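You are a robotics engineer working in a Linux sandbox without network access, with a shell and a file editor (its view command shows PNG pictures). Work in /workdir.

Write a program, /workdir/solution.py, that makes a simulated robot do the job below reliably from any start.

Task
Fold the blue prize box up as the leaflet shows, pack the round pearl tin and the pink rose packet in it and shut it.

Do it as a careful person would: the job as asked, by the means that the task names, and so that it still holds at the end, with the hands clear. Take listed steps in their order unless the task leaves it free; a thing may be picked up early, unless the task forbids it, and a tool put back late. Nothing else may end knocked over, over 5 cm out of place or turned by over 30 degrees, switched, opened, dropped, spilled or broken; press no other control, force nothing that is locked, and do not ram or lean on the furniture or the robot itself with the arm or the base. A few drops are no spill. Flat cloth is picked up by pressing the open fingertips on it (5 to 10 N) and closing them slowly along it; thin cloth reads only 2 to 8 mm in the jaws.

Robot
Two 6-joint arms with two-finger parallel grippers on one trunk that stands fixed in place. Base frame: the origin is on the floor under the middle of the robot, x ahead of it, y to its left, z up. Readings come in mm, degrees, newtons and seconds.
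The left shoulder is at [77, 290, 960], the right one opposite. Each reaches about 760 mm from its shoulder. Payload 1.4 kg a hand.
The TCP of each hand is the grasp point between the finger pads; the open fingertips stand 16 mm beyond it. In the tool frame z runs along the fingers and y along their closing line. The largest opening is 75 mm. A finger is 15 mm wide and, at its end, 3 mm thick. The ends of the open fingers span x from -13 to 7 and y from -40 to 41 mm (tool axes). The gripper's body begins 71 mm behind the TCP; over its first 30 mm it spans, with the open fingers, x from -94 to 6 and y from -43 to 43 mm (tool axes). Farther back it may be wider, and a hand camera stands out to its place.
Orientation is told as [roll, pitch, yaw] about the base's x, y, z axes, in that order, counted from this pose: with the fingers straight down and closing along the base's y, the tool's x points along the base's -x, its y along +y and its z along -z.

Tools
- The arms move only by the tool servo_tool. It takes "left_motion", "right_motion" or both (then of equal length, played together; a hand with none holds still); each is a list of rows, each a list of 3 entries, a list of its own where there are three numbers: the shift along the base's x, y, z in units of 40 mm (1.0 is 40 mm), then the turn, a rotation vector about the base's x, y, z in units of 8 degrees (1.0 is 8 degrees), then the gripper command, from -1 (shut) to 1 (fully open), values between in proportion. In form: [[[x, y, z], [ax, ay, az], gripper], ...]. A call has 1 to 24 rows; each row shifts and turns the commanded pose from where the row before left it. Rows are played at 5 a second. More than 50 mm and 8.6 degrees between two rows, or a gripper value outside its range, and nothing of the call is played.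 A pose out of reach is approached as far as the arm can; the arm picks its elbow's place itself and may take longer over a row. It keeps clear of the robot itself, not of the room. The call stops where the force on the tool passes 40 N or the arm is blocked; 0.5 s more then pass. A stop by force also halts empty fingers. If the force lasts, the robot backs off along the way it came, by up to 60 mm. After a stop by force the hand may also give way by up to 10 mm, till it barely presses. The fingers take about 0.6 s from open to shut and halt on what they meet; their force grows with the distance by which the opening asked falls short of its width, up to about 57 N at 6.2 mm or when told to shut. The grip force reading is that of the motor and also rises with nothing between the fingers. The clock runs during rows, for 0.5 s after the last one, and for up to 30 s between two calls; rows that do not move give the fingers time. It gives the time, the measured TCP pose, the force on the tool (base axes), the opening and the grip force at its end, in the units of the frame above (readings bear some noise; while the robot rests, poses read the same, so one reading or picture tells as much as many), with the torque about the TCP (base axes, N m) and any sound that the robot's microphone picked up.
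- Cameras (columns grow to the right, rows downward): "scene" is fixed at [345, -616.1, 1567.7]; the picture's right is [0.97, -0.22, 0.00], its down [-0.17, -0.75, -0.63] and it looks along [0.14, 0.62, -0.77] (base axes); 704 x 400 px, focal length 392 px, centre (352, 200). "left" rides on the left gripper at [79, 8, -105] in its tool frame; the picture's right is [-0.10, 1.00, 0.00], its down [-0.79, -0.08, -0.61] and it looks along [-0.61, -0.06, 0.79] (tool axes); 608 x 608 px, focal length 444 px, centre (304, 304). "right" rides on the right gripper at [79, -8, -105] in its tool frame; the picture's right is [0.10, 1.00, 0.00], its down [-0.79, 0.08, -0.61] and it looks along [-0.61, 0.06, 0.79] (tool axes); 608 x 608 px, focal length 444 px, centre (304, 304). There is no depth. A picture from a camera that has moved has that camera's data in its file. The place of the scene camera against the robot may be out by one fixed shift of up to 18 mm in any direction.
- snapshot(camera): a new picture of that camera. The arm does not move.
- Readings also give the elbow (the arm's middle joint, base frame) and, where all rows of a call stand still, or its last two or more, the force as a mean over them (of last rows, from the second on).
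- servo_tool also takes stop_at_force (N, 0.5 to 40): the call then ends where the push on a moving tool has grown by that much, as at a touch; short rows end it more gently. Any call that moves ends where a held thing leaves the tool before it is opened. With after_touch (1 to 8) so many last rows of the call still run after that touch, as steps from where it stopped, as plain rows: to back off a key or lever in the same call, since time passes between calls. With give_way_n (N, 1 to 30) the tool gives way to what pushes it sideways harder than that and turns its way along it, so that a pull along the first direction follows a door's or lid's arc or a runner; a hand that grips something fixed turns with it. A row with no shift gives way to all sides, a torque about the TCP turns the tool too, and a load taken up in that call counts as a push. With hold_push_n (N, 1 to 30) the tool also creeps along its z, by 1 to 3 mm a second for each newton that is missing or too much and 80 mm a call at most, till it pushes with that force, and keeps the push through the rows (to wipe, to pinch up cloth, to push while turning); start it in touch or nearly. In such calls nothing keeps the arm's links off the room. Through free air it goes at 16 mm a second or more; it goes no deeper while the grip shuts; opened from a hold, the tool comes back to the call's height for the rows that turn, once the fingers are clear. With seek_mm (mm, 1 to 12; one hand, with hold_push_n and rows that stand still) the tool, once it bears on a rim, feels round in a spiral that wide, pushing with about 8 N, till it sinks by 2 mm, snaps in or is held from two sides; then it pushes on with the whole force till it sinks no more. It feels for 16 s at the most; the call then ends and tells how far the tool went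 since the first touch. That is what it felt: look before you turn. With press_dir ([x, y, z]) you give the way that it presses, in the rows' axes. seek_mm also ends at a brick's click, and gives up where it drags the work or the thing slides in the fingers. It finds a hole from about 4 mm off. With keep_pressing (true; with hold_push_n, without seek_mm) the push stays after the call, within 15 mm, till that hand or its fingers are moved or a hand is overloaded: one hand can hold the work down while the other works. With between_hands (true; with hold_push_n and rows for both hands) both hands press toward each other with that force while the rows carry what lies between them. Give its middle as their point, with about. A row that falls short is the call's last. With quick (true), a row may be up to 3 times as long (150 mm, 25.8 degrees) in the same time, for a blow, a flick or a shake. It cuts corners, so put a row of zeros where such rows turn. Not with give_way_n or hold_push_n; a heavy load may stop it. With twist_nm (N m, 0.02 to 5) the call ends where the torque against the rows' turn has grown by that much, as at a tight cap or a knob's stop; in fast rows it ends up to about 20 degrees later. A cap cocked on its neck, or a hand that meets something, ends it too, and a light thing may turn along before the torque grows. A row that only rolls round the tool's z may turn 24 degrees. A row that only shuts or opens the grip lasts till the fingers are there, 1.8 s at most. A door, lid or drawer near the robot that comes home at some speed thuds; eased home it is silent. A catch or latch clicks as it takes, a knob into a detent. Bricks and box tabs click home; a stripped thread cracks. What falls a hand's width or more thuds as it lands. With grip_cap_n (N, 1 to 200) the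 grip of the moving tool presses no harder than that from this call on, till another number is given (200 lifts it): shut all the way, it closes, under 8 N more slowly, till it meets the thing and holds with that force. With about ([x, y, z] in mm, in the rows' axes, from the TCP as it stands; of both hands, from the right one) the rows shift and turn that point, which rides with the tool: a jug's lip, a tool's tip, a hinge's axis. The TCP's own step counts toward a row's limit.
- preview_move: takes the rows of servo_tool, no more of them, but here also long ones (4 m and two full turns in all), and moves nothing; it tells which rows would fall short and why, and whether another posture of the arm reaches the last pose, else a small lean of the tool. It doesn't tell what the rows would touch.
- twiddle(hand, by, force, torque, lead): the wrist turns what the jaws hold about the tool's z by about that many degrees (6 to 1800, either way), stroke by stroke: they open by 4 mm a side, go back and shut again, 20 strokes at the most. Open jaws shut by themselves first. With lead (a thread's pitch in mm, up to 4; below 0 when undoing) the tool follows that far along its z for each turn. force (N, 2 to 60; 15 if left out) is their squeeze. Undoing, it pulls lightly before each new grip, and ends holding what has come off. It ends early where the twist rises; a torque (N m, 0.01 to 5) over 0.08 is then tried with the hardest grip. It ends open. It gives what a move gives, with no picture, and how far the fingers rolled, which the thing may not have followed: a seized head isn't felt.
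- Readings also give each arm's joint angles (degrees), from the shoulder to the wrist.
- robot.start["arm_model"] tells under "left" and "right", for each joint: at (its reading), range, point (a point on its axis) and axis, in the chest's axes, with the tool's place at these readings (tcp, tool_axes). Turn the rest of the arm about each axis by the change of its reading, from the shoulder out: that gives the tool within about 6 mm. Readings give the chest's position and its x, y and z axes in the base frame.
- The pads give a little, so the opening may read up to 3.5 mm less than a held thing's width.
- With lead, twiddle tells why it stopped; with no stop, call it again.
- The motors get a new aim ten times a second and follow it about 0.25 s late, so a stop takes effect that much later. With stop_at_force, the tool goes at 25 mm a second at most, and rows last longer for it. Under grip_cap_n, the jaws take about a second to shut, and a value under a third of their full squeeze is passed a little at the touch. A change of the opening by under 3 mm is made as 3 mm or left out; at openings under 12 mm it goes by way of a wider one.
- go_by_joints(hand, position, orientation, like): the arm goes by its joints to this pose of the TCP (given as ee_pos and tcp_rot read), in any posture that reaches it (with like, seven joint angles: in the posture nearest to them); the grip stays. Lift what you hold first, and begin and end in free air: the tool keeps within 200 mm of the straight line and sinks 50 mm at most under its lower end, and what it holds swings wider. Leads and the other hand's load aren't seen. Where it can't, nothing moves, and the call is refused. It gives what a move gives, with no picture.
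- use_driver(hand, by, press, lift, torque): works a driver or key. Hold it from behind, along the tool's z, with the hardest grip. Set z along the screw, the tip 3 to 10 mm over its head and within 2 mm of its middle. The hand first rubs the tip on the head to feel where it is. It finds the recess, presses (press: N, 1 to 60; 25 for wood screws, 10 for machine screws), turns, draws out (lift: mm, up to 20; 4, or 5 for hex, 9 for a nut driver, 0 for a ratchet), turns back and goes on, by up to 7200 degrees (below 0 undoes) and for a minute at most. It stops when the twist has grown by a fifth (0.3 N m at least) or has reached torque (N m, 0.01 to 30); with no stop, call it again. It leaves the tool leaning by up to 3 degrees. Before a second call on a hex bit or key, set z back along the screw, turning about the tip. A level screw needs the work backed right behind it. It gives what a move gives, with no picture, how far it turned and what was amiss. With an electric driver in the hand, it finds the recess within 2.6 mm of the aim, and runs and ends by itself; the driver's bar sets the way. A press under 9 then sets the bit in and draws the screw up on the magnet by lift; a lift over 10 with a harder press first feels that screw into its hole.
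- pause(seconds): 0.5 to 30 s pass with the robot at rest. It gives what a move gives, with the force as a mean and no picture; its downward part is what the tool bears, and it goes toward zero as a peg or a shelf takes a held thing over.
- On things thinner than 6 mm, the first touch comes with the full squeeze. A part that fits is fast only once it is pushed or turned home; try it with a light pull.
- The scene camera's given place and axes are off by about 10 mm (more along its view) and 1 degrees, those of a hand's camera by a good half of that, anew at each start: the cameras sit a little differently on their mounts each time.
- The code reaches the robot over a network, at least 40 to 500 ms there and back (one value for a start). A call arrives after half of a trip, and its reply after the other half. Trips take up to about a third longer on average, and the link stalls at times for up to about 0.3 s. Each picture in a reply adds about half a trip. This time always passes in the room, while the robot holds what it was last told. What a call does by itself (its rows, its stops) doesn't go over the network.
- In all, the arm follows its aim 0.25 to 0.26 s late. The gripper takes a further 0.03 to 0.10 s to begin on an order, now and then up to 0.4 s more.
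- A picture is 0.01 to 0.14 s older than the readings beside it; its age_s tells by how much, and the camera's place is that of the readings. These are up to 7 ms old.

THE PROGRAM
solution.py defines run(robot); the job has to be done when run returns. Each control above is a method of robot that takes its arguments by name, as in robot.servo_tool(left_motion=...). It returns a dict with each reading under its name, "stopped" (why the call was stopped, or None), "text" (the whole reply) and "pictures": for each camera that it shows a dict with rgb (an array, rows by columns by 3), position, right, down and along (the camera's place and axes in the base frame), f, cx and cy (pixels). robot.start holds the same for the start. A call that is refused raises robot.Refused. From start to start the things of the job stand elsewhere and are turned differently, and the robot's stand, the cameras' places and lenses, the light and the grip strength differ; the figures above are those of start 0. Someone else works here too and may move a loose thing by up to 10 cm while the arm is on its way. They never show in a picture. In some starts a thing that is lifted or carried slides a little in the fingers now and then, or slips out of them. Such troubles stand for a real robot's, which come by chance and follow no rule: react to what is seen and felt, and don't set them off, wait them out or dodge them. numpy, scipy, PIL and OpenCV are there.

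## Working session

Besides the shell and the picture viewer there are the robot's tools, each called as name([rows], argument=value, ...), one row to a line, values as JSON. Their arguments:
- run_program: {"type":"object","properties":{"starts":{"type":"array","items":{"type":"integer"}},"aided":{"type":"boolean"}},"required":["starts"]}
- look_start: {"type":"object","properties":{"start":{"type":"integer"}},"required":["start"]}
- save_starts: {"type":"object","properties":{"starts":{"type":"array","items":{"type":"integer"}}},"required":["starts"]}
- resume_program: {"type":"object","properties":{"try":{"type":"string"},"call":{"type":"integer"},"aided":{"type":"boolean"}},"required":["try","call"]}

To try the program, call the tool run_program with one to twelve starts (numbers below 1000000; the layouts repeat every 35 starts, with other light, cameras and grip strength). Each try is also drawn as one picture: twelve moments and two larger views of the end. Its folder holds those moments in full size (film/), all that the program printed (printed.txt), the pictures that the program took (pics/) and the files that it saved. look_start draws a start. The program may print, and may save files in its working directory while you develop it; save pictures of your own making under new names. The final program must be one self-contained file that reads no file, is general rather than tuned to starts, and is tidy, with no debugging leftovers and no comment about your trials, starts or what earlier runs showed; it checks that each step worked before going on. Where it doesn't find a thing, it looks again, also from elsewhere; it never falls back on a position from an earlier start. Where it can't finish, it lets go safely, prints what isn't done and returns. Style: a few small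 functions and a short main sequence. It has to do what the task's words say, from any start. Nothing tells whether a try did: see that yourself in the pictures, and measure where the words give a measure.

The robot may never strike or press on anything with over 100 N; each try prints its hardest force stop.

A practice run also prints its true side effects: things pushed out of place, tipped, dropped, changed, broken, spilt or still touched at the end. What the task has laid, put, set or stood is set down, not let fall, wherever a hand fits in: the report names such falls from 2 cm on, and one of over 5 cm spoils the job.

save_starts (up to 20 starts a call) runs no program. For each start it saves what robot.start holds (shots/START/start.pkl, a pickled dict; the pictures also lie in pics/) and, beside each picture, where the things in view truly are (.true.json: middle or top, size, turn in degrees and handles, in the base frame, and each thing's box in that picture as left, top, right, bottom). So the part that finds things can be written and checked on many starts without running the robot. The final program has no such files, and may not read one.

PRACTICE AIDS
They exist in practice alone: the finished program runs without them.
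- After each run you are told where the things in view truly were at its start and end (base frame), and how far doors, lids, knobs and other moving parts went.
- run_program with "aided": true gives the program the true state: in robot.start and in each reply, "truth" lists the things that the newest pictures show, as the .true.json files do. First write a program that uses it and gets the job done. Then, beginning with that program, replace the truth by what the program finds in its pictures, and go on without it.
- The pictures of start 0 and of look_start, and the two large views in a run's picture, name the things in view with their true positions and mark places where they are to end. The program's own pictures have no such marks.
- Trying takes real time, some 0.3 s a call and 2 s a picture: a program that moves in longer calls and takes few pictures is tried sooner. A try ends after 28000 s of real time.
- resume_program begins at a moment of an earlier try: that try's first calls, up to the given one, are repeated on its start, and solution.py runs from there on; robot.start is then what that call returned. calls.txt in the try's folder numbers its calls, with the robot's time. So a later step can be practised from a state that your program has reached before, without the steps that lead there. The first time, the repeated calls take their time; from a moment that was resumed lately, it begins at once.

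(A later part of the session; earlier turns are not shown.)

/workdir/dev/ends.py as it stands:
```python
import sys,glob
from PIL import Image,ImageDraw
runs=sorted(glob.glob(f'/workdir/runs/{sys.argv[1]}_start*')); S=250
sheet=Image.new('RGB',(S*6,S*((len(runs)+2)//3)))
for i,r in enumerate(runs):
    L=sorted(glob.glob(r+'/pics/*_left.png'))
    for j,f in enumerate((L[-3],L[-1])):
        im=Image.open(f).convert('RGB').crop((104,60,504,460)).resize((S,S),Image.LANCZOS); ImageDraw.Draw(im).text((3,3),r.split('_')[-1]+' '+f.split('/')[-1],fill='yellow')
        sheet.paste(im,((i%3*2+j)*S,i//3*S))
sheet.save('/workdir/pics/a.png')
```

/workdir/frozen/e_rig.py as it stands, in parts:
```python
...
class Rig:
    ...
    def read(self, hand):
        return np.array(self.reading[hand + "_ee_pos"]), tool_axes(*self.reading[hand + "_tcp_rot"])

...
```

View /workdir/pics/a.png

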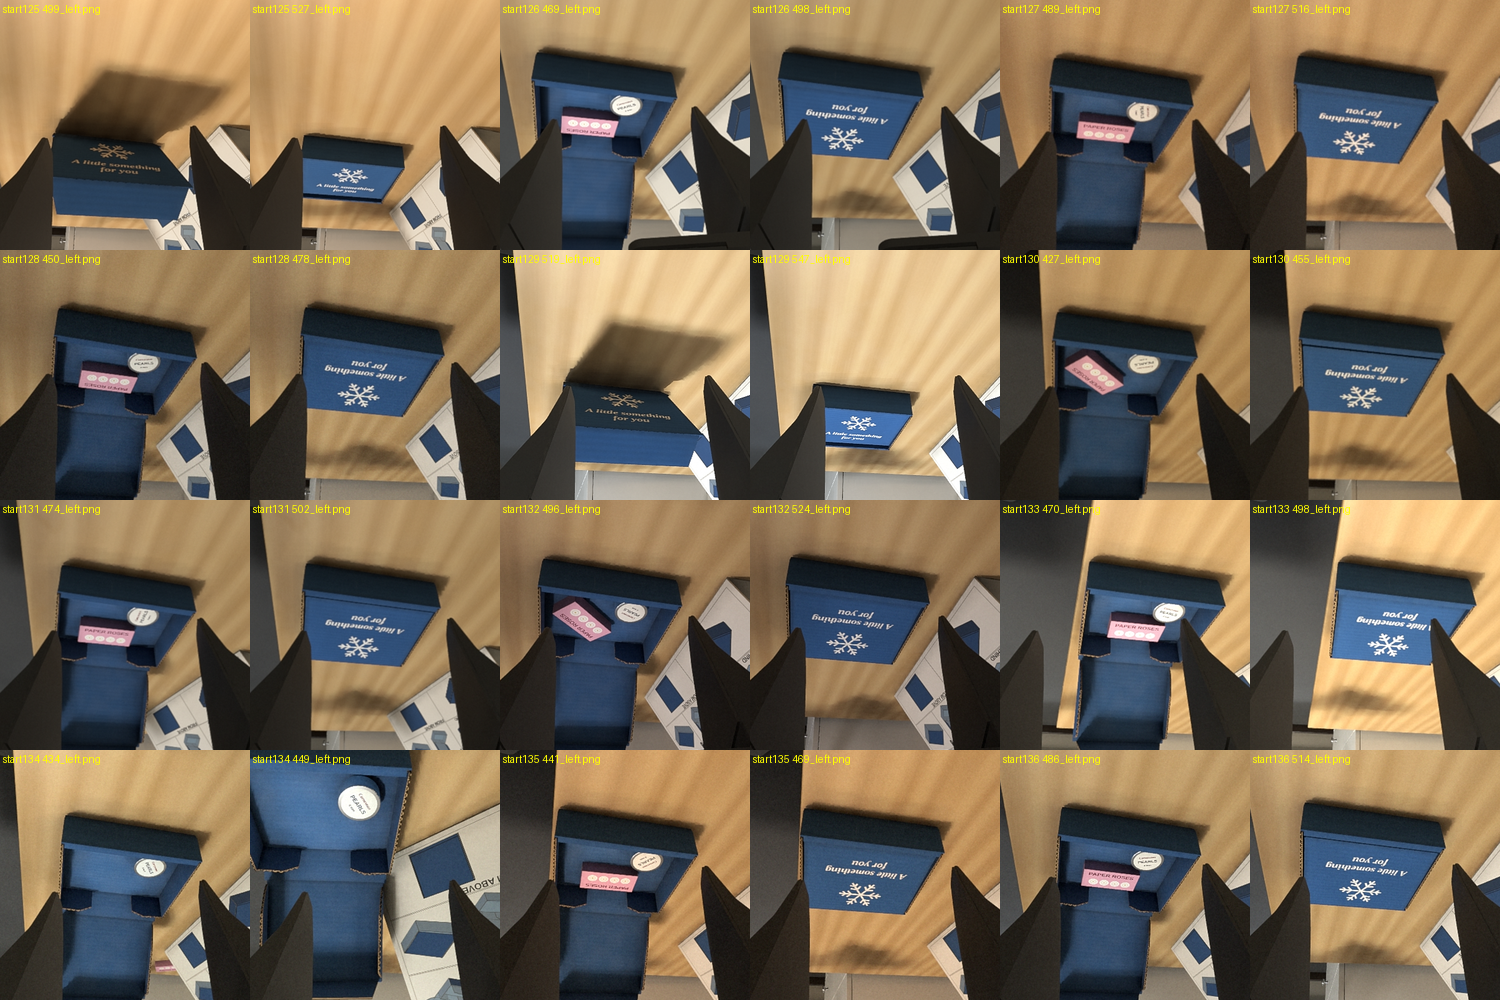

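run_program(starts=[137,138,139,140,141,142,143,144,145,146,147,148])

```text
start 137: the program ran to its end; ended at 760 s after 435 calls; force stops 0; side effects: none; picture: runs/109_start137/film.png
truly, at the start (base frame, mm): blue prize box middle [496.0, -16.0, 751.0], turned 170.0 degrees; round pearl tin middle [407.0, 246.0, 760.0], turned 20.0 degrees; blue prize box inside top [496.0, -18.0, 753.0], turned 170.0 degrees; pink rose packet middle [597.0, -380.0, 760.0], turned 169.0 degrees; blue prize box right side middle [382.0, 3.0, 751.0], turned to 0.0 degrees (shut 90.0, open 0.0); blue prize box right front ear middle [400.0, 109.0, 751.0], turned to -0.0 degrees (shut 90.0, open 0.0); blue prize box right back ear middle [364.0, -100.0, 751.0], turned to 0.0 degrees (shut 90.0, open 0.0); blue prize box lid flap middle [445.0, -314.0, 751.0], turned to 0.0 degrees (shut 90.0, open 0.0); blue prize box front wall middle [514.0, 88.0, 751.0], turned to -0.0 degrees (shut 90.0, open 0.0); blue prize box wall top middle [518.0, 115.0, 751.0], turned to -0.0 degrees (shut 90.0, open 0.0); blue prize box right lid wing middle [356.0, -205.0, 751.0], turned to 0.0 degrees (shut 90.0, open 0.0); blue prize box inner wall middle [523.0, 142.0, 751.0], turned to 0.0 degrees (shut 90.0, open 0.0); blue prize box back wall middle [478.0, -121.0, 751.0], turned to -0.0 degrees (shut 90.0, open 0.0); blue prize box lid middle [461.0, -220.0, 751.0], turned to 0.0 degrees (shut 90.0, open 0.0); blue prize box left side middle [610.0, -36.0, 751.0], turned to 0.0 degrees (shut 90.0, open 0.0); blue prize box left front ear middle [628.0, 70.0, 751.0], turned to -0.0 degrees (shut 90.0, open 0.0)
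truly, at the end (base frame, mm): blue prize box middle [442.0, 80.0, 751.0], turned -179.0 degrees; blue prize box wall top middle [441.0, 159.0, 800.0], turned to 81.5 degrees (shut 90.0, open 0.0); blue prize box front wall middle [441.0, 162.0, 776.0], turned to 89.5 degrees (shut 90.0, open 0.0); blue prize box inner wall middle [441.0, 155.0, 777.0], turned to 97.5 degrees (shut 90.0, open 0.0); blue prize box right side middle [350.0, 79.0, 776.0], turned to 90.0 degrees (shut 90.0, open 0.0); blue prize box right lid wing middle [356.0, 75.0, 778.0], turned to 93.1 degrees (shut 90.0, open 0.0); blue prize box lid middle [442.0, 73.0, 796.0], turned to 94.7 degrees (shut 90.0, open 0.0); blue prize box left side middle [533.0, 82.0, 776.0], turned to 89.6 degrees (shut 90.0, open 0.0); blue prize box right back ear middle [378.0, 1.0, 775.0], turned to 89.4 degrees (shut 90.0, open 0.0); blue prize box back wall middle [443.0, -2.0, 776.0], turned to 87.6 degrees (shut 90.0, open 0.0)
truly, parts that move: blue prize box right side turns from 90 (shut) to 0 (open) degrees: 0 at the start, -2.1 to 139.2 on the way, 90 at the end; blue prize box right front ear turns from 90 (shut) to 0 (open) degrees: -0 at the start, -9.6 to 153.8 on the way, 89.6 at the end; blue prize box right back ear turns from 90 (shut) to 0 (open) degrees: 0 at the start, -9.6 to 153 on the way, 89.4 at the end; blue prize box lid flap turns from 90 (shut) to 0 (open) degrees: 0 at the start, 0 to 118.8 on the way, 85 at the end; blue prize box front wall turns from 90 (shut) to 0 (open) degrees: -0 at the start, -0 to 90.8 on the way, 89.5 at the end; blue prize box wall top turns from 90 (shut) to 0 (open) degrees: -0 at the start, -0 to 98 on the way, 81.5 at the end; blue prize box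 right lid wing turns from 90 (shut) to 0 (open) degrees: 0 at the start, -2.2 to 160.2 on the way, 93.1 at the end; blue prize box inner wall turns from 90 (shut) to 0 (open) degrees: 0 at the start, 0 to 100.8 on the way, 97.5 at the end

start 138: the program ran to its end; ended at 883 s after 464 calls; force stops 0; side effects: none; picture: runs/109_start138/film.png
truly, at the start (base frame, mm): blue prize box middle [353.0, 15.0, 751.0], turned -180.0 degrees; round pearl tin middle [407.0, 306.0, 760.0], turned 57.0 degrees; blue prize box inside top [354.0, 13.0, 753.0], turned -180.0 degrees; pink rose packet middle [373.0, -380.0, 760.0], turned 72.0 degrees; blue prize box lid middle [355.0, -191.0, 751.0], turned to 0.0 degrees (shut 90.0, open 0.0); blue prize box back wall middle [354.0, -91.0, 751.0], turned to -0.0 degrees (shut 90.0, open 0.0); blue prize box right lid wing middle [250.0, -195.0, 751.0], turned to 0.0 degrees (shut 90.0, open 0.0); blue prize box right back ear middle [239.0, -91.0, 751.0], turned to 0.0 degrees (shut 90.0, open 0.0); blue prize box right front ear middle [237.0, 121.0, 751.0], turned to -0.0 degrees (shut 90.0, open 0.0); blue prize box right side middle [238.0, 14.0, 751.0], turned to 0.0 degrees (shut 90.0, open 0.0); blue prize box lid flap middle [356.0, -287.0, 751.0], turned to 0.0 degrees (shut 90.0, open 0.0); blue prize box front wall middle [353.0, 121.0, 751.0], turned to -0.0 degrees (shut 90.0, open 0.0); blue prize box left lid wing middle [461.0, -194.0, 751.0], turned to 0.0 degrees (shut 90.0, open 0.0); blue prize box wall top middle [352.0, 148.0, 751.0], turned to -0.0 degrees (shut 90.0, open 0.0); blue prize box left back ear middle [470.0, -89.0, 751.0], turned to 0.0 degrees (shut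 90.0, open 0.0); blue prize box inner wall middle [352.0, 175.0, 751.0], turned to 0.0 degrees (shut 90.0, open 0.0)
truly, at the end (base frame, mm): blue prize box middle [362.0, 92.0, 751.0], turned 180.0 degrees; blue prize box wall top middle [362.0, 171.0, 800.0], turned to 81.4 degrees (shut 90.0, open 0.0); blue prize box front wall middle [362.0, 174.0, 776.0], turned to 89.5 degrees (shut 90.0, open 0.0); blue prize box inner wall middle [362.0, 167.0, 777.0], turned to 97.6 degrees (shut 90.0, open 0.0); blue prize box lid middle [362.0, 85.0, 797.0], turned to 94.4 degrees (shut 90.0, open 0.0); blue prize box right lid wing middle [277.0, 87.0, 778.0], turned to 94.5 degrees (shut 90.0, open 0.0); blue prize box right side middle [271.0, 92.0, 776.0], turned to 89.9 degrees (shut 90.0, open 0.0); blue prize box left lid wing middle [449.0, 87.0, 778.0], turned to 90.6 degrees (shut 90.0, open 0.0); blue prize box left side middle [454.0, 92.0, 776.0], turned to 89.5 degrees (shut 90.0, open 0.0); box leaflet middle [607.0, 98.0, 883.0], turned -82.0 degrees; blue prize box back wall middle [362.0, 9.0, 776.0], turned to 87.5 degrees (shut 90.0, open 0.0); cotton craft rag middle [528.0, -672.0, 951.0], its own corners [[642.0, -562.0, 951.0], [424.0, -556.0, 951.0], [418.0, -776.0, 951.0], [635.0, -782.0, 951.0]], 100% lying open
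truly, parts that move: blue prize box lid turns from 90 (shut) to 0 (open) degrees: 0 at the start, -0.9 to 94.4 on the way, 94.4 at the end; blue prize box back wall turns from 90 (shut) to 0 (open) degrees: -0 at the start, -1.7 to 90.5 on the way, 87.5 at the end; blue prize box right lid wing turns from 90 (shut) to 0 (open) degrees: 0 at the start, -0.1 to 161.6 on the way, 94.5 at the end; blue prize box right back ear turns from 90 (shut) to 0 (open) degrees: 0 at the start, -16.7 to 154.5 on the way, 89.4 at the end; blue prize box right front ear turns from 90 (shut) to 0 (open) degrees: -0 at the start, -16.7 to 148.9 on the way, 89.6 at the end; blue prize box right side turns from 90 (shut) to 0 (open) degrees: 0 at the start, 0 to 142.1 on the way, 89.9 at the end; blue prize box lid flap turns from 90 (shut) to 0 (open) degrees: 0 at the start, 0 to 123.6 on the way, 85.3 at the end; blue prize box front wall turns from 90 (shut) to 0 (open) degrees: -0 at the start, -0 to 90.7 on the way, 89.5 at the end

start 139: the program ran to its end; ended at 878 s after 444 calls; force stops 0; side effects: none; picture: runs/109_start139/film.png
truly, at the start (base frame, mm): blue prize box middle [448.0, -17.0, 751.0], turned 155.0 degrees; round pearl tin middle [636.0, 218.0, 760.0], turned -21.0 degrees; blue prize box inside top [447.0, -19.0, 753.0], turned 155.0 degrees; pink rose packet middle [471.0, -374.0, 760.0], turned -153.0 degrees; blue prize box lid flap middle [320.0, -292.0, 751.0], turned to 0.0 degrees (shut 90.0, open 0.0); blue prize box lid middle [361.0, -205.0, 751.0], turned to 0.0 degrees (shut 90.0, open 0.0); blue prize box left lid wing middle [455.0, -252.0, 751.0], turned to 0.0 degrees (shut 90.0, open 0.0); blue prize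 box right lid wing middle [264.0, -163.0, 751.0], turned to 0.0 degrees (shut 90.0, open 0.0); cotton craft rag middle [578.0, -672.0, 951.0], its own corners [[692.0, -562.0, 951.0], [474.0, -556.0, 951.0], [468.0, -776.0, 951.0], [685.0, -782.0, 951.0]], 100% lying open; blue prize box right front ear middle [388.0, 129.0, 751.0], turned to -0.0 degrees (shut 90.0, open 0.0); blue prize box back wall middle [403.0, -113.0, 751.0], turned to -0.0 degrees (shut 90.0, open 0.0)
truly, at the end (base frame, mm): blue prize box middle [394.0, 93.0, 751.0], turned -176.0 degrees; blue prize box inside top [394.0, 92.0, 753.0], turned -176.0 degrees; blue prize box wall top middle [389.0, 172.0, 800.0], turned to 82.0 degrees (shut 90.0, open 0.0); blue prize box front wall middle [389.0, 175.0, 776.0], turned to 89.5 degrees (shut 90.0, open 0.0); blue prize box right front ear middle [327.0, 168.0, 776.0], turned to 89.6 degrees (shut 90.0, open 0.0); blue prize box inner wall middle [389.0, 168.0, 777.0], turned to 97.0 degrees (shut 90.0, open 0.0); blue prize box lid middle [394.0, 86.0, 796.0], turned to 94.9 degrees (shut 90.0, open 0.0); blue prize box right side middle [302.0, 88.0, 776.0], turned to 89.7 degrees (shut 90.0, open 0.0); blue prize box right lid wing middle [310.0, 84.0, 778.0], turned to 96.8 degrees (shut 90.0, open 0.0); blue prize box left side middle [485.0, 99.0, 776.0], turned to 89.7 degrees (shut 90.0, open 0.0); blue prize box back wall middle [399.0, 11.0, 776.0], turned to 87.6 degrees (shut 90.0, open 0.0); cotton craft rag middle [578.0, -672.0, 951.0], its own corners [[692.0, -562.0, 951.0], [474.0, -556.0, 951.0], [468.0, -776.0, 951.0], [685.0, -782.0, 951.0]], 100% lying open; box leaflet middle [717.0, -80.0, 883.0], turned -93.0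 degrees
truly, parts that move: blue prize box lid flap turns from 90 (shut) to 0 (open) degrees: 0 at the start, 0 to 123.9 on the way, 84.8 at the end; blue prize box lid turns from 90 (shut) to 0 (open) degrees: 0 at the start, -1 to 94.9 on the way, 94.9 at the end; blue prize box left lid wing turns from 90 (shut) to 0 (open) degrees: 0 at the start, 0 to 171.8 on the way, 100.5 at the end; blue prize box right lid wing turns from 90 (shut) to 0 (open) degrees: 0 at the start, 0 to 166 on the way, 96.8 at the end; blue prize box right front ear turns from 90 (shut) to 0 (open) degrees: -0 at the start, -15.9 to 149.5 on the way, 89.6 at the end; blue prize box back wall turns from 90 (shut) to 0 (open) degrees: -0 at the start, -6.9 to 90.5 on the way, 87.6 at the end; blue prize box right back ear turns from 90 (shut) to 0 (open) degrees: 0 at the start, -15.8 to 151.6 on the way, 89.4 at the end; blue prize box left back ear turns from 90 (shut) to 0 (open) degrees: 0 at the start, -13.4 to 148.7 on the way, 89.6 at the end

start 140: the program ran to its end; ended at 833 s after 429 calls; force stops 0; side effects: none; picture: runs/109_start140/film.png
truly, at the start (base frame, mm): blue prize box middle [510.0, 30.0, 751.0], turned -166.0 degrees; round pearl tin middle [532.0, 319.0, 760.0], turned -54.0 degrees; blue prize box inside top [511.0, 28.0, 753.0], turned -166.0 degrees; pink rose packet middle [463.0, -365.0, 760.0], turned -173.0 degrees; blue prize box right front ear middle [372.0, 105.0, 751.0], turned to -0.0 degrees (shut 90.0, open 0.0); blue prize box right side middle [398.0, 1.0, 751.0], turned to 0.0 degrees (shut 90.0, open 0.0); blue prize box inner wall middle [470.0, 185.0, 751.0], turned to 0.0 degrees (shut 90.0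, open 0.0); blue prize box wall top middle [477.0, 159.0, 751.0], turned to -0.0 degrees (shut 90.0, open 0.0); blue prize box right back ear middle [425.0, -101.0, 751.0], turned to 0.0 degrees (shut 90.0, open 0.0); blue prize box front wall middle [484.0, 133.0, 751.0], turned to -0.0 degrees (shut 90.0, open 0.0); blue prize box right lid wing middle [460.0, -199.0, 751.0], turned to 0.0 degrees (shut 90.0, open 0.0); blue prize box back wall middle [537.0, -72.0, 751.0], turned to -0.0 degrees (shut 90.0, open 0.0); blue prize box lid middle [562.0, -170.0, 751.0], turned to 0.0 degrees (shut 90.0, open 0.0); blue prize box left front ear middle [595.0, 163.0, 751.0], turned to -0.0 degrees (shut 90.0, open 0.0); blue prize box left side middle [622.0, 59.0, 751.0], turned to 0.0 degrees (shut 90.0, open 0.0); blue prize box lid flap middle [586.0, -263.0, 751.0], turned to 0.0 degrees (shut 90.0, open 0.0)
truly, at the end (base frame, mm): blue prize box middle [437.0, 80.0, 751.0], turned 178.0 degrees; blue prize box wall top middle [439.0, 159.0, 800.0], turned to 81.5 degrees (shut 90.0, open 0.0); blue prize box front wall middle [439.0, 162.0, 776.0], turned to 89.5 degrees (shut 90.0, open 0.0); blue prize box inner wall middle [439.0, 155.0, 777.0], turned to 97.5 degrees (shut 90.0, open 0.0); blue prize box right side middle [345.0, 83.0, 776.0], turned to 89.6 degrees (shut 90.0, open 0.0); blue prize box right lid wing middle [352.0, 78.0, 778.0], turned to 94.7 degrees (shut 90.0, open 0.0); blue prize box lid middle [437.0, 73.0, 796.0], turned to 94.7 degrees (shut 90.0, open 0.0); blue prize box left side middle [529.0, 78.0, 776.0], turned to 89.6 degrees (shut 90.0, open 0.0); blue prize box right back ear middle [370.0, 4.0, 776.0], turned to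 89.6 degrees (shut 90.0, open 0.0); blue prize box back wall middle [435.0, -2.0, 776.0], turned to 87.6 degrees (shut 90.0, open 0.0)
truly, parts that move: blue prize box right front ear turns from 90 (shut) to 0 (open) degrees: -0 at the start, -17.8 to 150.5 on the way, 89.6 at the end; blue prize box right side turns from 90 (shut) to 0 (open) degrees: 0 at the start, -0.6 to 142.6 on the way, 89.6 at the end; blue prize box inner wall turns from 90 (shut) to 0 (open) degrees: 0 at the start, 0 to 100.7 on the way, 97.5 at the end; blue prize box wall top turns from 90 (shut) to 0 (open) degrees: -0 at the start, -0 to 98.1 on the way, 81.5 at the end; blue prize box right back ear turns from 90 (shut) to 0 (open) degrees: 0 at the start, -17.8 to 145.3 on the way, 89.6 at the end; blue prize box front wall turns from 90 (shut) to 0 (open) degrees: -0 at the start, -0 to 90.7 on the way, 89.5 at the end; blue prize box right lid wing turns from 90 (shut) to 0 (open) degrees: 0 at the start, -1.8 to 161.6 on the way, 94.7 at the end; blue prize box back wall turns from 90 (shut) to 0 (open) degrees: -0 at the start, -1.3 to 90.5 on the way, 87.6 at the end

start 141: the program ran to its end; ended at 896 s after 469 calls; force stops 0; side effects: none; picture: runs/109_start141/film.png
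truly, at the start (base frame, mm): blue prize box middle [383.0, -78.0, 751.0], turned 151.0 degrees; round pearl tin middle [453.0, 231.0, 760.0], turned -177.0 degrees; blue prize box inside top [383.0, -80.0, 753.0], turned 151.0 degrees; pink rose packet middle [453.0, -501.0, 760.0], turned 139.0 degrees; blue prize box lid middle [284.0, -259.0, 751.0], turned to -0.0 degrees (shut 90.0, open 0.0); blue prize box back wall middle [332.0, -171.0, 751.0], turned to -0.0 degrees (shut 90.0, open 0.0); blue prize box left lid wing middle [375.0, -313.0, 751.0], turned to 0.0 degrees (shut 90.0, open 0.0); blue prize box left back ear middle [434.0, -226.0, 751.0], turned to 0.0 degrees (shut 90.0, open 0.0); blue prize box right lid wing middle [190.0, -211.0, 751.0], turned to 0.0 degrees (shut 90.0, open 0.0); blue prize box lid flap middle [237.0, -343.0, 751.0], turned to 0.0 degrees (shut 90.0, open 0.0); blue prize box right back ear middle [232.0, -115.0, 751.0], turned to 0.0 degrees (shut 90.0, open 0.0); blue prize box left side middle [485.0, -134.0, 751.0], turned to 0.0 degrees (shut 90.0, open 0.0); blue prize box right side middle [282.0, -22.0, 751.0], turned to 0.0 degrees (shut 90.0, open 0.0); blue prize box front wall middle [435.0, 14.0, 751.0], turned to -0.0 degrees (shut 90.0, open 0.0); blue prize box left front ear middle [537.0, -40.0, 751.0], turned to -0.0 degrees (shut 90.0, open 0.0); blue prize box wall top middle [448.0, 38.0, 751.0], turned to -0.0 degrees (shut 90.0, open 0.0)
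truly, at the end (base frame, mm): blue prize box middle [389.0, 89.0, 751.0], turned 180.0 degrees; blue prize box inside top [389.0, 87.0, 753.0], turned 180.0 degrees; blue prize box wall top middle [389.0, 167.0, 800.0], turned to 80.1 degrees (shut 90.0, open 0.0); blue prize box front wall middle [389.0, 170.0, 776.0], turned to 89.5 degrees (shut 90.0, open 0.0); blue prize box inner wall middle [389.0, 163.0, 777.0], turned to 98.9 degrees (shut 90.0, open 0.0); blue prize box lid flap middle [389.0, 159.0, 776.0], turned to 85.9 degrees (shut 90.0, open 0.0); blue prize box lid middle [389.0, 82.0, 798.0], turned to 93.8 degrees (shut 90.0, open 0.0); blue prize box right side middle [297.0, 89.0, 776.0], turned to 89.9 degrees (shut 90.0, open 0.0); blue prize box right lid wing middle [302.0, 85.0, 779.0], turned to 91.1 degrees (shut 90.0, open 0.0); blue prize box left side middle [480.0, 88.0, 776.0], turned to 89.4 degrees (shut 90.0, open 0.0); blue prize box back wall middle [388.0, 6.0, 776.0], turned to 87.5 degrees (shut 90.0, open 0.0); box leaflet middle [714.0, -140.0, 883.0], turned -96.0 degrees
truly, parts that move: blue prize box lid turns from 90 (shut) to 0 (open) degrees: -0 at the start, -1 to 93.8 on the way, 93.8 at the end; blue prize box back wall turns from 90 (shut) to 0 (open) degrees: -0 at the start, -1.2 to 90.5 on the way, 87.5 at the end; blue prize box left lid wing turns from 90 (shut) to 0 (open) degrees: 0 at the start, 0 to 170.6 on the way, 98.9 at the end; blue prize box left back ear turns from 90 (shut) to 0 (open) degrees: 0 at the start, -10.3 to 148 on the way, 89.6 at the end; blue prize box right lid wing turns from 90 (shut) to 0 (open) degrees: 0 at the start, 0 to 155.5 on the way, 91.1 at the end; blue prize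 box lid flap turns from 90 (shut) to 0 (open) degrees: 0 at the start, 0 to 118.9 on the way, 85.9 at the end; blue prize box right back ear turns from 90 (shut) to 0 (open) degrees: 0 at the start, -2.9 to 150.1 on the way, 89.4 at the end; blue prize box left side turns from 90 (shut) to 0 (open) degrees: 0 at the start, 0 to 139.5 on the way, 89.4 at the end

start 142: the program ran to its end; ended at 734 s after 403 calls; force stops 0; side effects: none; picture: runs/109_start142/film.png
truly, at the start (base frame, mm): blue prize box middle [470.0, -106.0, 751.0], turned 177.0 degrees; round pearl tin middle [621.0, 237.0, 760.0], turned -172.0 degrees; blue prize box inside top [470.0, -108.0, 753.0], turned 177.0 degrees; pink rose packet middle [664.0, -393.0, 760.0], turned -22.0 degrees; blue prize box right lid wing middle [355.0, -310.0, 751.0], turned to 0.0 degrees (shut 90.0, open 0.0); blue prize box lid flap middle [456.0, -408.0, 751.0], turned to 0.0 degrees (shut 90.0, open 0.0); blue prize box lid middle [461.0, -312.0, 751.0], turned to 0.0 degrees (shut 90.0, open 0.0); blue prize box right back ear middle [350.0, -206.0, 751.0], turned to 0.0 degrees (shut 90.0, open 0.0); blue prize box back wall middle [466.0, -212.0, 751.0], turned to -0.0 degrees (shut 90.0, open 0.0)
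truly, at the end (base frame, mm): blue prize box middle [384.0, 95.0, 751.0], turned -175.0 degrees; blue prize box wall top middle [378.0, 173.0, 800.0], turned to 81.4 degrees (shut 90.0, open 0.0); blue prize box front wall middle [377.0, 176.0, 776.0], turned to 89.5 degrees (shut 90.0, open 0.0); blue prize box inner wall middle [378.0, 169.0, 777.0], turned to 97.7 degrees (shut 90.0, open 0.0); blue prize box lid middle [385.0, 88.0, 797.0], turned to 94.1 degrees (shut 90.0, open 0.0); blue prize box right side middle [293.0, 87.0, 776.0], turned to 89.5 degrees (shut 90.0, open 0.0); blue prize box left side middle [476.0, 103.0, 776.0], turned to 89.5 degrees (shut 90.0, open 0.0); blue prize box back wall middle [391.0, 13.0, 776.0], turned to 87.5 degrees (shut 90.0, open 0.0); box leaflet middle [715.0, -48.0, 883.0], turned -88.0 degrees
truly, parts that move: blue prize box right lid wing turns from 90 (shut) to 0 (open) degrees: 0 at the start, 0 to 164.9 on the way, 96.6 at the end; blue prize box lid flap turns from 90 (shut) to 0 (open) degrees: 0 at the start, 0 to 121.3 on the way, 85.6 at the end; blue prize box lid turns from 90 (shut) to 0 (open) degrees: 0 at the start, -1.3 to 94.1 on the way, 94.1 at the end; blue prize box right back ear turns from 90 (shut) to 0 (open) degrees: 0 at the start, -17 to 153.8 on the way, 89.7 at the end; blue prize box back wall turns from 90 (shut) to 0 (open) degrees: -0 at the start, -1.2 to 90.5 on the way, 87.5 at the end; blue prize box right side turns from 90 (shut) to 0 (open) degrees: 0 at the start, -1.9 to 142.4 on the way, 89.5 at the end; blue prize box left lid wing turns from 90 (shut) to 0 (open) degrees: 0 at the start, 0 to 172 on the way, 100.8 at the end; blue prize box left back ear turns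 from 90 (shut) to 0 (open) degrees: 0 at the start, -13.3 to 148.3 on the way, 89.6 at the end

start 143: the program ran to its end; ended at 750 s after 414 calls; force stops 0; side effects: none; picture: runs/109_start143/film.png
truly, at the start (base frame, mm): blue prize box middle [419.0, 14.0, 751.0], turned 173.0 degrees; round pearl tin middle [435.0, 370.0, 760.0], turned -79.0 degrees; blue prize box inside top [419.0, 12.0, 753.0], turned 173.0 degrees; pink rose packet middle [495.0, -351.0, 760.0], turned -138.0 degrees; blue prize box right front ear middle [318.0, 135.0, 751.0], turned to -0.0 degrees (shut 90.0, open 0.0); blue prize box right back ear middle [292.0, -76.0, 751.0], turned to 0.0 degrees (shut 90.0, open 0.0); blue prize box right lid wing middle [289.0, -181.0, 751.0], turned to 0.0 degrees (shut 90.0, open 0.0); blue prize box right side middle [305.0, 28.0, 751.0], turned to 0.0 degrees (shut 90.0, open 0.0); blue prize box back wall middle [406.0, -91.0, 751.0], turned to -0.0 degrees (shut 90.0, open 0.0); blue prize box lid middle [394.0, -191.0, 751.0], turned to 0.0 degrees (shut 90.0, open 0.0); blue prize box front wall middle [432.0, 119.0, 751.0], turned to -0.0 degrees (shut 90.0, open 0.0); blue prize box wall top middle [436.0, 146.0, 751.0], turned to -0.0 degrees (shut 90.0, open 0.0); blue prize box inner wall middle [439.0, 173.0, 751.0], turned to 0.0 degrees (shut 90.0, open 0.0); blue prize box lid flap middle [382.0, -286.0, 751.0], turned to 0.0 degrees (shut 90.0, open 0.0); blue prize box left lid wing middle [498.0, -207.0, 751.0], turned to 0.0 degrees (shut 90.0, open 0.0); blue prize box left back ear middle [521.0, -105.0, 751.0], turned to 0.0 degrees (shut 90.0, open 0.0)
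truly, at the end (base frame, mm): blue prize box middle [397.0, 88.0, 751.0], turned -178.0 degrees; blue prize box wall top middle [393.0, 166.0, 800.0], turned to 79.0 degrees (shut 90.0, open 0.0); blue prize box front wall middle [393.0, 170.0, 776.0], turned to 89.5 degrees (shut 90.0, open 0.0); blue prize box inner wall middle [393.0, 162.0, 777.0], turned to 100.0 degrees (shut 90.0, open 0.0); blue prize box lid flap middle [394.0, 158.0, 779.0], turned to 86.6 degrees (shut 90.0, open 0.0); blue prize box lid middle [397.0, 81.0, 799.0], turned to 93.0 degrees (shut 90.0, open 0.0); blue prize box right lid wing middle [312.0, 80.0, 780.0], turned to 95.7 degrees (shut 90.0, open 0.0); blue prize box right side middle [305.0, 84.0, 776.0], turned to 89.3 degrees (shut 90.0, open 0.0); blue prize box left side middle [488.0, 92.0, 776.0], turned to 89.3 degrees (shut 90.0, open 0.0); blue prize box back wall middle [400.0, 5.0, 776.0], turned to 87.5 degrees (shut 90.0, open 0.0); cotton craft rag middle [578.0, -622.0, 951.0], its own corners [[692.0, -512.0, 951.0], [474.0, -506.0, 951.0], [468.0, -726.0, 951.0], [686.0, -732.0, 951.0]], 100% lying open; box leaflet middle [689.0, -59.0, 883.0], turned -88.0 degrees
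truly, parts that move: blue prize box right front ear turns from 90 (shut) to 0 (open) degrees: -0 at the start, -10.3 to 151.8 on the way, 89.6 at the end; blue prize box right back ear turns from 90 (shut) to 0 (open) degrees: 0 at the start, -10.3 to 144.2 on the way, 89.6 at the end; blue prize box right lid wing turns from 90 (shut) to 0 (open) degrees: 0 at the start, 0 to 163.6 on the way, 95.7 at the end; blue prize box right side turns from 90 (shut) to 0 (open) degrees: 0 at the start, 0 to 139.6 on the way, 89.3 at the end; blue prize box back wall turns from 90 (shut) to 0 (open) degrees: -0 at the start, -2 to 90.5 on the way, 87.5 at the end; blue prize box lid turns from 90 (shut) to 0 (open) degrees: 0 at the start, -1 to 93.1 on the way, 93 at the end; blue prize box front wall turns from 90 (shut) to 0 (open) degrees: -0 at the start, -0 to 90.8 on the way, 89.5 at the end; blue prize box wall top turns from 90 (shut) to 0 (open) degrees: -0 at the start, -0 to 97.9 on the way, 79 at the end

start 144: the program ran to its end; ended at 939 s after 508 calls; force stops 0; side effects: none; picture: runs/109_start144/film.png
truly, at the start (base frame, mm): blue prize box middle [330.0, -57.0, 751.0], turned -178.0 degrees; round pearl tin middle [327.0, 187.0, 760.0], turned 16.0 degrees; blue prize box inside top [330.0, -59.0, 753.0], turned -178.0 degrees; pink rose packet middle [402.0, -496.0, 760.0], turned 110.0 degrees; blue prize box front wall middle [327.0, 48.0, 751.0], turned to -0.0 degrees (shut 90.0, open 0.0); blue prize box right front ear middle [212.0, 47.0, 751.0], turned to -0.0 degrees (shut 90.0, open 0.0); blue prize box wall top middle [326.0, 76.0, 751.0], turned to -0.0 degrees (shut 90.0, open 0.0); blue prize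 box inner wall middle [326.0, 103.0, 751.0], turned to 0.0 degrees (shut 90.0, open 0.0); blue prize box right side middle [214.0, -61.0, 751.0], turned to 0.0 degrees (shut 90.0, open 0.0); blue prize box lid middle [336.0, -264.0, 751.0], turned to 0.0 degrees (shut 90.0, open 0.0); blue prize box right lid wing middle [231.0, -270.0, 751.0], turned to 0.0 degrees (shut 90.0, open 0.0); blue prize box lid flap middle [339.0, -360.0, 751.0], turned to 0.0 degrees (shut 90.0, open 0.0); blue prize box left front ear middle [443.0, 53.0, 751.0], turned to -0.0 degrees (shut 90.0, open 0.0); blue prize box back wall middle [333.0, -163.0, 751.0], turned to -0.0 degrees (shut 90.0, open 0.0); blue prize box left lid wing middle [441.0, -264.0, 751.0], turned to 0.0 degrees (shut 90.0, open 0.0); blue prize box left side middle [446.0, -54.0, 751.0], turned to 0.0 degrees (shut 90.0, open 0.0)
truly, at the end (base frame, mm): blue prize box middle [399.0, 88.0, 751.0], turned -178.0 degrees; blue prize box wall top middle [396.0, 167.0, 800.0], turned to 79.6 degrees (shut 90.0, open 0.0); blue prize box front wall middle [396.0, 170.0, 776.0], turned to 89.5 degrees (shut 90.0, open 0.0); blue prize box inner wall middle [397.0, 163.0, 777.0], turned to 99.4 degrees (shut 90.0, open 0.0); blue prize box lid flap middle [397.0, 158.0, 777.0], turned to 86.3 degrees (shut 90.0, open 0.0); blue prize box lid middle [399.0, 81.0, 798.0], turned to 93.5 degrees (shut 90.0, open 0.0); blue prize box right side middle [307.0, 85.0, 776.0], turned to 89.4 degrees (shut 90.0, open 0.0); blue prize box left side middle [491.0, 91.0, 776.0], turned to 89.4 degrees (shut 90.0, open 0.0); blue prize box back wall middle [401.0, 6.0, 776.0], turned to 87.5 degrees (shut 90.0, open 0.0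); box leaflet middle [677.0, -136.0, 883.0], turned -89.0 degrees
truly, parts that move: blue prize box front wall turns from 90 (shut) to 0 (open) degrees: -0 at the start, -0.1 to 90.7 on the way, 89.5 at the end; blue prize box right front ear turns from 90 (shut) to 0 (open) degrees: -0 at the start, -13.9 to 147.1 on the way, 89.6 at the end; blue prize box wall top turns from 90 (shut) to 0 (open) degrees: -0 at the start, -0 to 98.5 on the way, 79.6 at the end; blue prize box inner wall turns from 90 (shut) to 0 (open) degrees: 0 at the start, 0 to 109.2 on the way, 99.4 at the end; blue prize box right side turns from 90 (shut) to 0 (open) degrees: 0 at the start, 0 to 141.2 on the way, 89.4 at the end; blue prize box lid turns from 90 (shut) to 0 (open) degrees: 0 at the start, -0.7 to 93.5 on the way, 93.5 at the end; blue prize box right lid wing turns from 90 (shut) to 0 (open) degrees: 0 at the start, 0 to 166.6 on the way, 98.3 at the end; blue prize box lid flap turns from 90 (shut) to 0 (open) degrees: 0 at the start, 0 to 120.6 on the way, 86.3 at the end

start 145: the program ran to its end; ended at 792 s after 447 calls; force stops 0; side effects: none; picture: runs/109_start145/film.png
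truly, at the start (base frame, mm): blue prize box middle [317.0, -15.0, 751.0], turned 176.0 degrees; round pearl tin middle [344.0, 264.0, 760.0], turned -54.0 degrees; blue prize box inside top [317.0, -17.0, 753.0], turned 176.0 degrees; pink rose packet middle [536.0, -349.0, 760.0], turned -42.0 degrees; blue prize box back wall middle [309.0, -121.0, 751.0], turned to -0.0 degrees (shut 90.0, open 0.0); blue prize box lid middle [302.0, -221.0, 751.0], turned to 0.0 degrees (shut 90.0, open 0.0); blue prize box right back ear middle [194.0, -112.0, 751.0], turned to 0.0 degrees (shut 90.0, open 0.0); blue prize box left back ear middle [424.0, -129.0, 751.0], turned to 0.0 degrees (shut 90.0, open 0.0); blue prize box right lid wing middle [196.0, -216.0, 751.0], turned to 0.0 degrees (shut 90.0, open 0.0); blue prize box left lid wing middle [406.0, -232.0, 751.0], turned to 0.0 degrees (shut 90.0, open 0.0); blue prize box right side middle [202.0, -7.0, 751.0], turned to 0.0 degrees (shut 90.0, open 0.0); blue prize box left side middle [433.0, -24.0, 751.0], turned to 0.0 degrees (shut 90.0, open 0.0); blue prize box lid flap middle [294.0, -317.0, 751.0], turned to 0.0 degrees (shut 90.0, open 0.0); blue prize box front wall middle [325.0, 90.0, 751.0], turned to -0.0 degrees (shut 90.0, open 0.0); blue prize box wall top middle [327.0, 117.0, 751.0], turned to -0.0 degrees (shut 90.0, open 0.0); blue prize box right front ear middle [210.0, 100.0, 751.0], turned to -0.0 degrees (shut 90.0, open 0.0)
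truly, at the end (base frame, mm): blue prize box middle [384.0, 99.0, 751.0], turned -179.0 degrees; blue prize box inside top [384.0, 98.0, 753.0], turned -179.0 degrees; blue prize box wall top middle [382.0, 178.0, 800.0], turned to 80.5 degrees (shut 90.0, open 0.0); blue prize box front wall middle [382.0, 181.0, 776.0], turned to 89.5 degrees (shut 90.0, open 0.0); blue prize box inner wall middle [382.0, 174.0, 777.0], turned to 98.5 degrees (shut 90.0, open 0.0); blue prize box lid middle [384.0, 92.0, 796.0], turned to 94.9 degrees (shut 90.0, open 0.0); blue prize box right side middle [292.0, 97.0, 776.0], turned to 89.9 degrees (shut 90.0, open 0.0); blue prize box right lid wing middle [299.0, 92.0, 778.0], turned to 96.1 degrees (shut 90.0, open 0.0); blue prize box left side middle [475.0, 102.0, 776.0], turned to 89.6 degrees (shut 90.0, open 0.0); blue prize box back wall middle [386.0, 17.0, 776.0], turned to 87.6 degrees (shut 90.0, open 0.0); cotton craft rag middle [528.0, -672.0, 951.0], its own corners [[642.0, -562.0, 951.0], [424.0, -556.0, 951.0], [418.0, -776.0, 951.0], [635.0, -782.0, 951.0]], 100% lying open
truly, parts that move: blue prize box back wall turns from 90 (shut) to 0 (open) degrees: -0 at the start, -4.2 to 90.5 on the way, 87.6 at the end; blue prize box lid turns from 90 (shut) to 0 (open) degrees: 0 at the start, -0.9 to 94.9 on the way, 94.9 at the end; blue prize box right back ear turns from 90 (shut) to 0 (open) degrees: 0 at the start, -14.7 to 154.2 on the way, 89.4 at the end; blue prize box left back ear turns from 90 (shut) to 0 (open) degrees: 0 at the start, -10.9 to 152.4 on the way, 89.7 at the end; blue prize box right lid wing turns from 90 (shut) to 0 (open) degrees: 0 at the start, 0 to 164.8 on the way, 96.1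 at the end; blue prize box left lid wing turns from 90 (shut) to 0 (open) degrees: 0 at the start, 0 to 170.1 on the way, 99.4 at the end; blue prize box right side turns from 90 (shut) to 0 (open) degrees: 0 at the start, 0 to 141.6 on the way, 89.9 at the end; blue prize box left side turns from 90 (shut) to 0 (open) degrees: 0 at the start, 0 to 139.8 on the way, 89.6 at the end

start 146: the program ran to its end; ended at 785 s after 433 calls; force stops 0; side effects: none; picture: runs/109_start146/film.png
truly, at the start (base frame, mm): blue prize box middle [426.0, 33.0, 751.0], turned 157.0 degrees; round pearl tin middle [474.0, 305.0, 760.0], turned -132.0 degrees; blue prize box inside top [425.0, 31.0, 753.0], turned 157.0 degrees; pink rose packet middle [572.0, -250.0, 760.0], turned 158.0 degrees; blue prize box lid flap middle [307.0, -245.0, 751.0], turned to 0.0 degrees (shut 90.0, open 0.0); blue prize box left lid wing middle [441.0, -201.0, 751.0], turned to 0.0 degrees (shut 90.0, open 0.0); blue prize box lid middle [345.0, -157.0, 751.0], turned to -0.0 degrees (shut 90.0, open 0.0); blue prize box right lid wing middle [247.0, -118.0, 751.0], turned to 0.0 degrees (shut 90.0, open 0.0); blue prize box right front ear middle [362.0, 177.0, 751.0], turned to -0.0 degrees (shut 90.0, open 0.0); cotton craft rag middle [628.0, -672.0, 951.0], its own corners [[742.0, -562.0, 951.0], [524.0, -556.0, 951.0], [518.0, -776.0, 951.0], [735.0, -782.0, 951.0]], 100% lying open; blue prize box inner wall middle [489.0, 180.0, 751.0], turned to -0.0 degrees (shut 90.0, open 0.0)
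truly, at the end (base frame, mm): blue prize box middle [395.0, 70.0, 751.0], turned -179.0 degrees; blue prize box inside top [395.0, 69.0, 753.0], turned -179.0 degrees; blue prize box wall top middle [393.0, 149.0, 800.0], turned to 80.2 degrees (shut 90.0, open 0.0); blue prize box front wall middle [393.0, 152.0, 776.0], turned to 89.5 degrees (shut 90.0, open 0.0); blue prize box inner wall middle [393.0, 145.0, 777.0], turned to 98.8 degrees (shut 90.0, open 0.0); blue prize box lid middle [395.0, 63.0, 797.0], turned to 94.3 degrees (shut 90.0, open 0.0); blue prize box right side middle [303.0, 68.0, 776.0], turned to 89.7 degrees (shut 90.0, open 0.0); blue prize box right lid wing middle [310.0, 64.0, 779.0], turned to 95.2 degrees (shut 90.0, open 0.0); blue prize box left lid wing middle [479.0, 68.0, 779.0], turned to 101.1 degrees (shut 90.0, open 0.0); blue prize box left side middle [487.0, 72.0, 776.0], turned to 89.5 degrees (shut 90.0, open 0.0); blue prize box back wall middle [397.0, -12.0, 776.0], turned to 87.6 degrees (shut 90.0, open 0.0)
truly, parts that move: blue prize box lid flap turns from 90 (shut) to 0 (open) degrees: 0 at the start, 0 to 123.9 on the way, 85.5 at the end; blue prize box left lid wing turns from 90 (shut) to 0 (open) degrees: 0 at the start, 0 to 172 on the way, 101.1 at the end; blue prize box lid turns from 90 (shut) to 0 (open) degrees: -0 at the start, -0.8 to 94.3 on the way, 94.3 at the end; blue prize box right lid wing turns from 90 (shut) to 0 (open) degrees: 0 at the start, 0 to 161.8 on the way, 95.2 at the end; blue prize box right front ear turns from 90 (shut) to 0 (open) degrees: -0 at the start, -15 to 150 on the way, 89.6 at the end; blue prize box inner wall turns from 90 (shut) to 0 (open) degrees: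 -0 at the start, -0.2 to 100.6 on the way, 98.8 at the end; blue prize box right side turns from 90 (shut) to 0 (open) degrees: 0 at the start, -1.3 to 141.7 on the way, 89.7 at the end; blue prize box wall top turns from 90 (shut) to 0 (open) degrees: -0 at the start, -0 to 96.2 on the way, 80.2 at the end

start 147: the program ran to its end; ended at 719 s after 402 calls; force stops 0; side effects: none; picture: runs/109_start147/film.png
truly, at the start (base frame, mm): blue prize box middle [472.0, -150.0, 752.0], turned -20.0 degrees; round pearl tin middle [508.0, 340.0, 760.0], turned -49.0 degrees; blue prize box inside top [472.0, -148.0, 753.0], turned -20.0 degrees; pink rose packet middle [642.0, -406.0, 760.0], turned 95.0 degrees; blue prize box inner wall middle [416.0, -300.0, 751.0], turned to 0.0 degrees (shut 90.0, open 0.0); blue prize box wall top middle [425.0, -275.0, 752.0], turned to 0.0 degrees (shut 90.0, open 0.0); blue prize box left front ear middle [326.0, -210.0, 752.0], turned to 0.0 degrees (shut 90.0, open 0.0); blue prize box front wall middle [435.0, -249.0, 752.0], turned to 0.0 degrees (shut 90.0, open 0.0); cotton craft rag middle [628.0, -672.0, 951.0], its own corners [[742.0, -562.0, 951.0], [524.0, -556.0, 951.0], [518.0, -776.0, 951.0], [735.0, -782.0, 951.0]], 100% lying open; blue prize box right front ear middle [543.0, -291.0, 752.0], turned to -0.0 degrees (shut 90.0, open 0.0); blue prize box left lid wing middle [446.0, 83.0, 751.0], turned to 0.0 degrees (shut 90.0, open 0.0)
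truly, at the end (base frame, mm): blue prize box middle [381.0, -87.0, 751.0], turned 1.0 degrees; blue prize box wall top middle [382.0, -165.0, 800.0], turned to 80.0 degrees (shut 90.0, open 0.0); blue prize box front wall middle [382.0, -169.0, 776.0], turned to 89.5 degrees (shut 90.0, open 0.0); blue prize box inner wall middle [382.0, -162.0, 777.0], turned to 99.1 degrees (shut 90.0, open 0.0); blue prize box lid middle [381.0, -80.0, 796.0], turned to 94.9 degrees (shut 90.0, open 0.0); blue prize box left side middle [289.0, -88.0, 776.0], turned to 89.7 degrees (shut 90.0, open 0.0); blue prize box left lid wing middle [294.0, -83.0, 778.0], turned to 92.2 degrees (shut 90.0, open 0.0); blue prize box right side middle [472.0, -86.0, 776.0], turned to 89.7 degrees (shut 90.0, open 0.0); blue prize box back wall middle [379.0, -4.0, 776.0], turned to 87.6 degrees (shut 90.0, open 0.0)
truly, parts that move: blue prize box inner wall turns from 90 (shut) to 0 (open) degrees: 0 at the start, 0 to 107.2 on the way, 99.1 at the end; blue prize box wall top turns from 90 (shut) to 0 (open) degrees: 0 at the start, 0 to 97.9 on the way, 80 at the end; blue prize box left front ear turns from 90 (shut) to 0 (open) degrees: 0 at the start, -12.1 to 148.6 on the way, 89.6 at the end; blue prize box front wall turns from 90 (shut) to 0 (open) degrees: 0 at the start, 0 to 90.7 on the way, 89.5 at the end; blue prize box right front ear turns from 90 (shut) to 0 (open) degrees: -0 at the start, -9.2 to 147.2 on the way, 89.6 at the end; blue prize box left lid wing turns from 90 (shut) to 0 (open) degrees: 0 at the start, -0.2 to 157.3 on the way, 92.2 at the end; blue prize box left side turns from 90 (shut) to 0 (open) degrees: 0 at the start, -1.7 to 140.3 on the way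, 89.7 at the end; blue prize box right side turns from 90 (shut) to 0 (open) degrees: 0 at the start, 0 to 139 on the way, 89.7 at the end

start 148: the program ran to its end; ended at 1113 s after 551 calls; force stops 0; side effects: none; picture: runs/109_start148/film.png
truly, at the start (base frame, mm): blue prize box middle [492.0, -114.0, 751.0], turned -179.0 degrees; round pearl tin middle [446.0, 141.0, 760.0], turned 119.0 degrees; blue prize box inside top [492.0, -116.0, 753.0], turned -179.0 degrees; pink rose packet middle [598.0, -521.0, 760.0], turned -9.0 degrees; blue prize box right front ear middle [375.0, -8.0, 751.0], turned to -0.0 degrees (shut 90.0, open 0.0); blue prize box right side middle [376.0, -116.0, 751.0], turned to 0.0 degrees (shut 90.0, open 0.0); blue prize box wall top middle [490.0, 19.0, 751.0], turned to -0.0 degrees (shut 90.0, open 0.0); blue prize box front wall middle [491.0, -9.0, 751.0], turned to -0.0 degrees (shut 90.0, open 0.0); blue prize box inner wall middle [490.0, 46.0, 751.0], turned to 0.0 degrees (shut 90.0, open 0.0); blue prize box right back ear middle [378.0, -221.0, 751.0], turned to 0.0 degrees (shut 90.0, open 0.0); blue prize box right lid wing middle [389.0, -325.0, 751.0], turned to 0.0 degrees (shut 90.0, open 0.0); blue prize box lid flap middle [496.0, -417.0, 751.0], turned to 0.0 degrees (shut 90.0, open 0.0); blue prize box back wall middle [493.0, -220.0, 751.0], turned to -0.0 degrees (shut 90.0, open 0.0); blue prize box left front ear middle [606.0, -5.0, 751.0], turned to -0.0 degrees (shut 90.0, open 0.0); blue prize box lid middle [495.0, -321.0, 751.0], turned to 0.0 degrees (shut 90.0, open 0.0); blue prize box left side middle [608.0, -113.0, 751.0], turned to 0.0 degrees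 (shut 90.0, open 0.0)
truly, at the end (base frame, mm): blue prize box middle [433.0, 85.0, 751.0], turned -176.0 degrees; blue prize box wall top middle [428.0, 164.0, 800.0], turned to 80.8 degrees (shut 90.0, open 0.0); blue prize box front wall middle [428.0, 167.0, 776.0], turned to 89.5 degrees (shut 90.0, open 0.0); blue prize box inner wall middle [428.0, 160.0, 777.0], turned to 98.3 degrees (shut 90.0, open 0.0); blue prize box lid middle [434.0, 78.0, 797.0], turned to 94.3 degrees (shut 90.0, open 0.0); blue prize box right side middle [342.0, 80.0, 776.0], turned to 89.6 degrees (shut 90.0, open 0.0); blue prize box right lid wing middle [348.0, 76.0, 778.0], turned to 93.1 degrees (shut 90.0, open 0.0); blue prize box left side middle [525.0, 91.0, 776.0], turned to 89.5 degrees (shut 90.0, open 0.0); blue prize box right back ear middle [374.0, 3.0, 776.0], turned to 89.4 degrees (shut 90.0, open 0.0); blue prize box back wall middle [438.0, 3.0, 776.0], turned to 87.5 degrees (shut 90.0, open 0.0)
truly, parts that move: blue prize box right front ear turns from 90 (shut) to 0 (open) degrees: -0 at the start, -16.9 to 146.7 on the way, 89.6 at the end; blue prize box right side turns from 90 (shut) to 0 (open) degrees: 0 at the start, -2.3 to 142.3 on the way, 89.6 at the end; blue prize box wall top turns from 90 (shut) to 0 (open) degrees: -0 at the start, -0.3 to 97.1 on the way, 80.8 at the end; blue prize box front wall turns from 90 (shut) to 0 (open) degrees: -0 at the start, -0.1 to 90.6 on the way, 89.5 at the end; blue prize box inner wall turns from 90 (shut) to 0 (open) degrees: 0 at the start, 0 to 109.4 on the way, 98.3 at the end; blue prize box right back ear turns from 90 (shut) to 0 (open) degrees: 0 at the start, -16.9 to 152.5 on the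 way, 89.4 at the end; blue prize box right lid wing turns from 90 (shut) to 0 (open) degrees: 0 at the start, -1.1 to 158.7 on the way, 93.1 at the end; blue prize box lid flap turns from 90 (shut) to 0 (open) degrees: 0 at the start, 0 to 109.8 on the way, 85.4 at the end
```

```bash
cd /workdir; wc -c runs/109_start*/printed.txt; cat runs/109_start*/printed.txt | head; python - <<'EOF'
import re
s=open('dev/ends.py').read()
s=s.replace("    L=sorted(glob.glob(r+'/pics/*_left.png'))\n","    last=sorted(glob.glob(r+'/pics/*t.png'))[-1]; L=sorted(glob.glob(r+'/pics/*_%s.png'%('right' if last.endswith('left.png') else 'left')))\n")
open('dev/ends.py','w').write(s)
EOF
python dev/ends.py 109
```

```text
0 runs/109_start137/printed.txt
0 runs/109_start138/printed.txt
0 runs/109_start139/printed.txt
0 runs/109_start140/printed.txt
0 runs/109_start141/printed.txt
0 runs/109_start142/printed.txt
0 runs/109_start143/printed.txt
0 runs/109_start144/printed.txt
0 runs/109_start145/printed.txt
0 runs/109_start146/printed.txt
0 runs/109_start147/printed.txt
0 runs/109_start148/printed.txt
0 total
```

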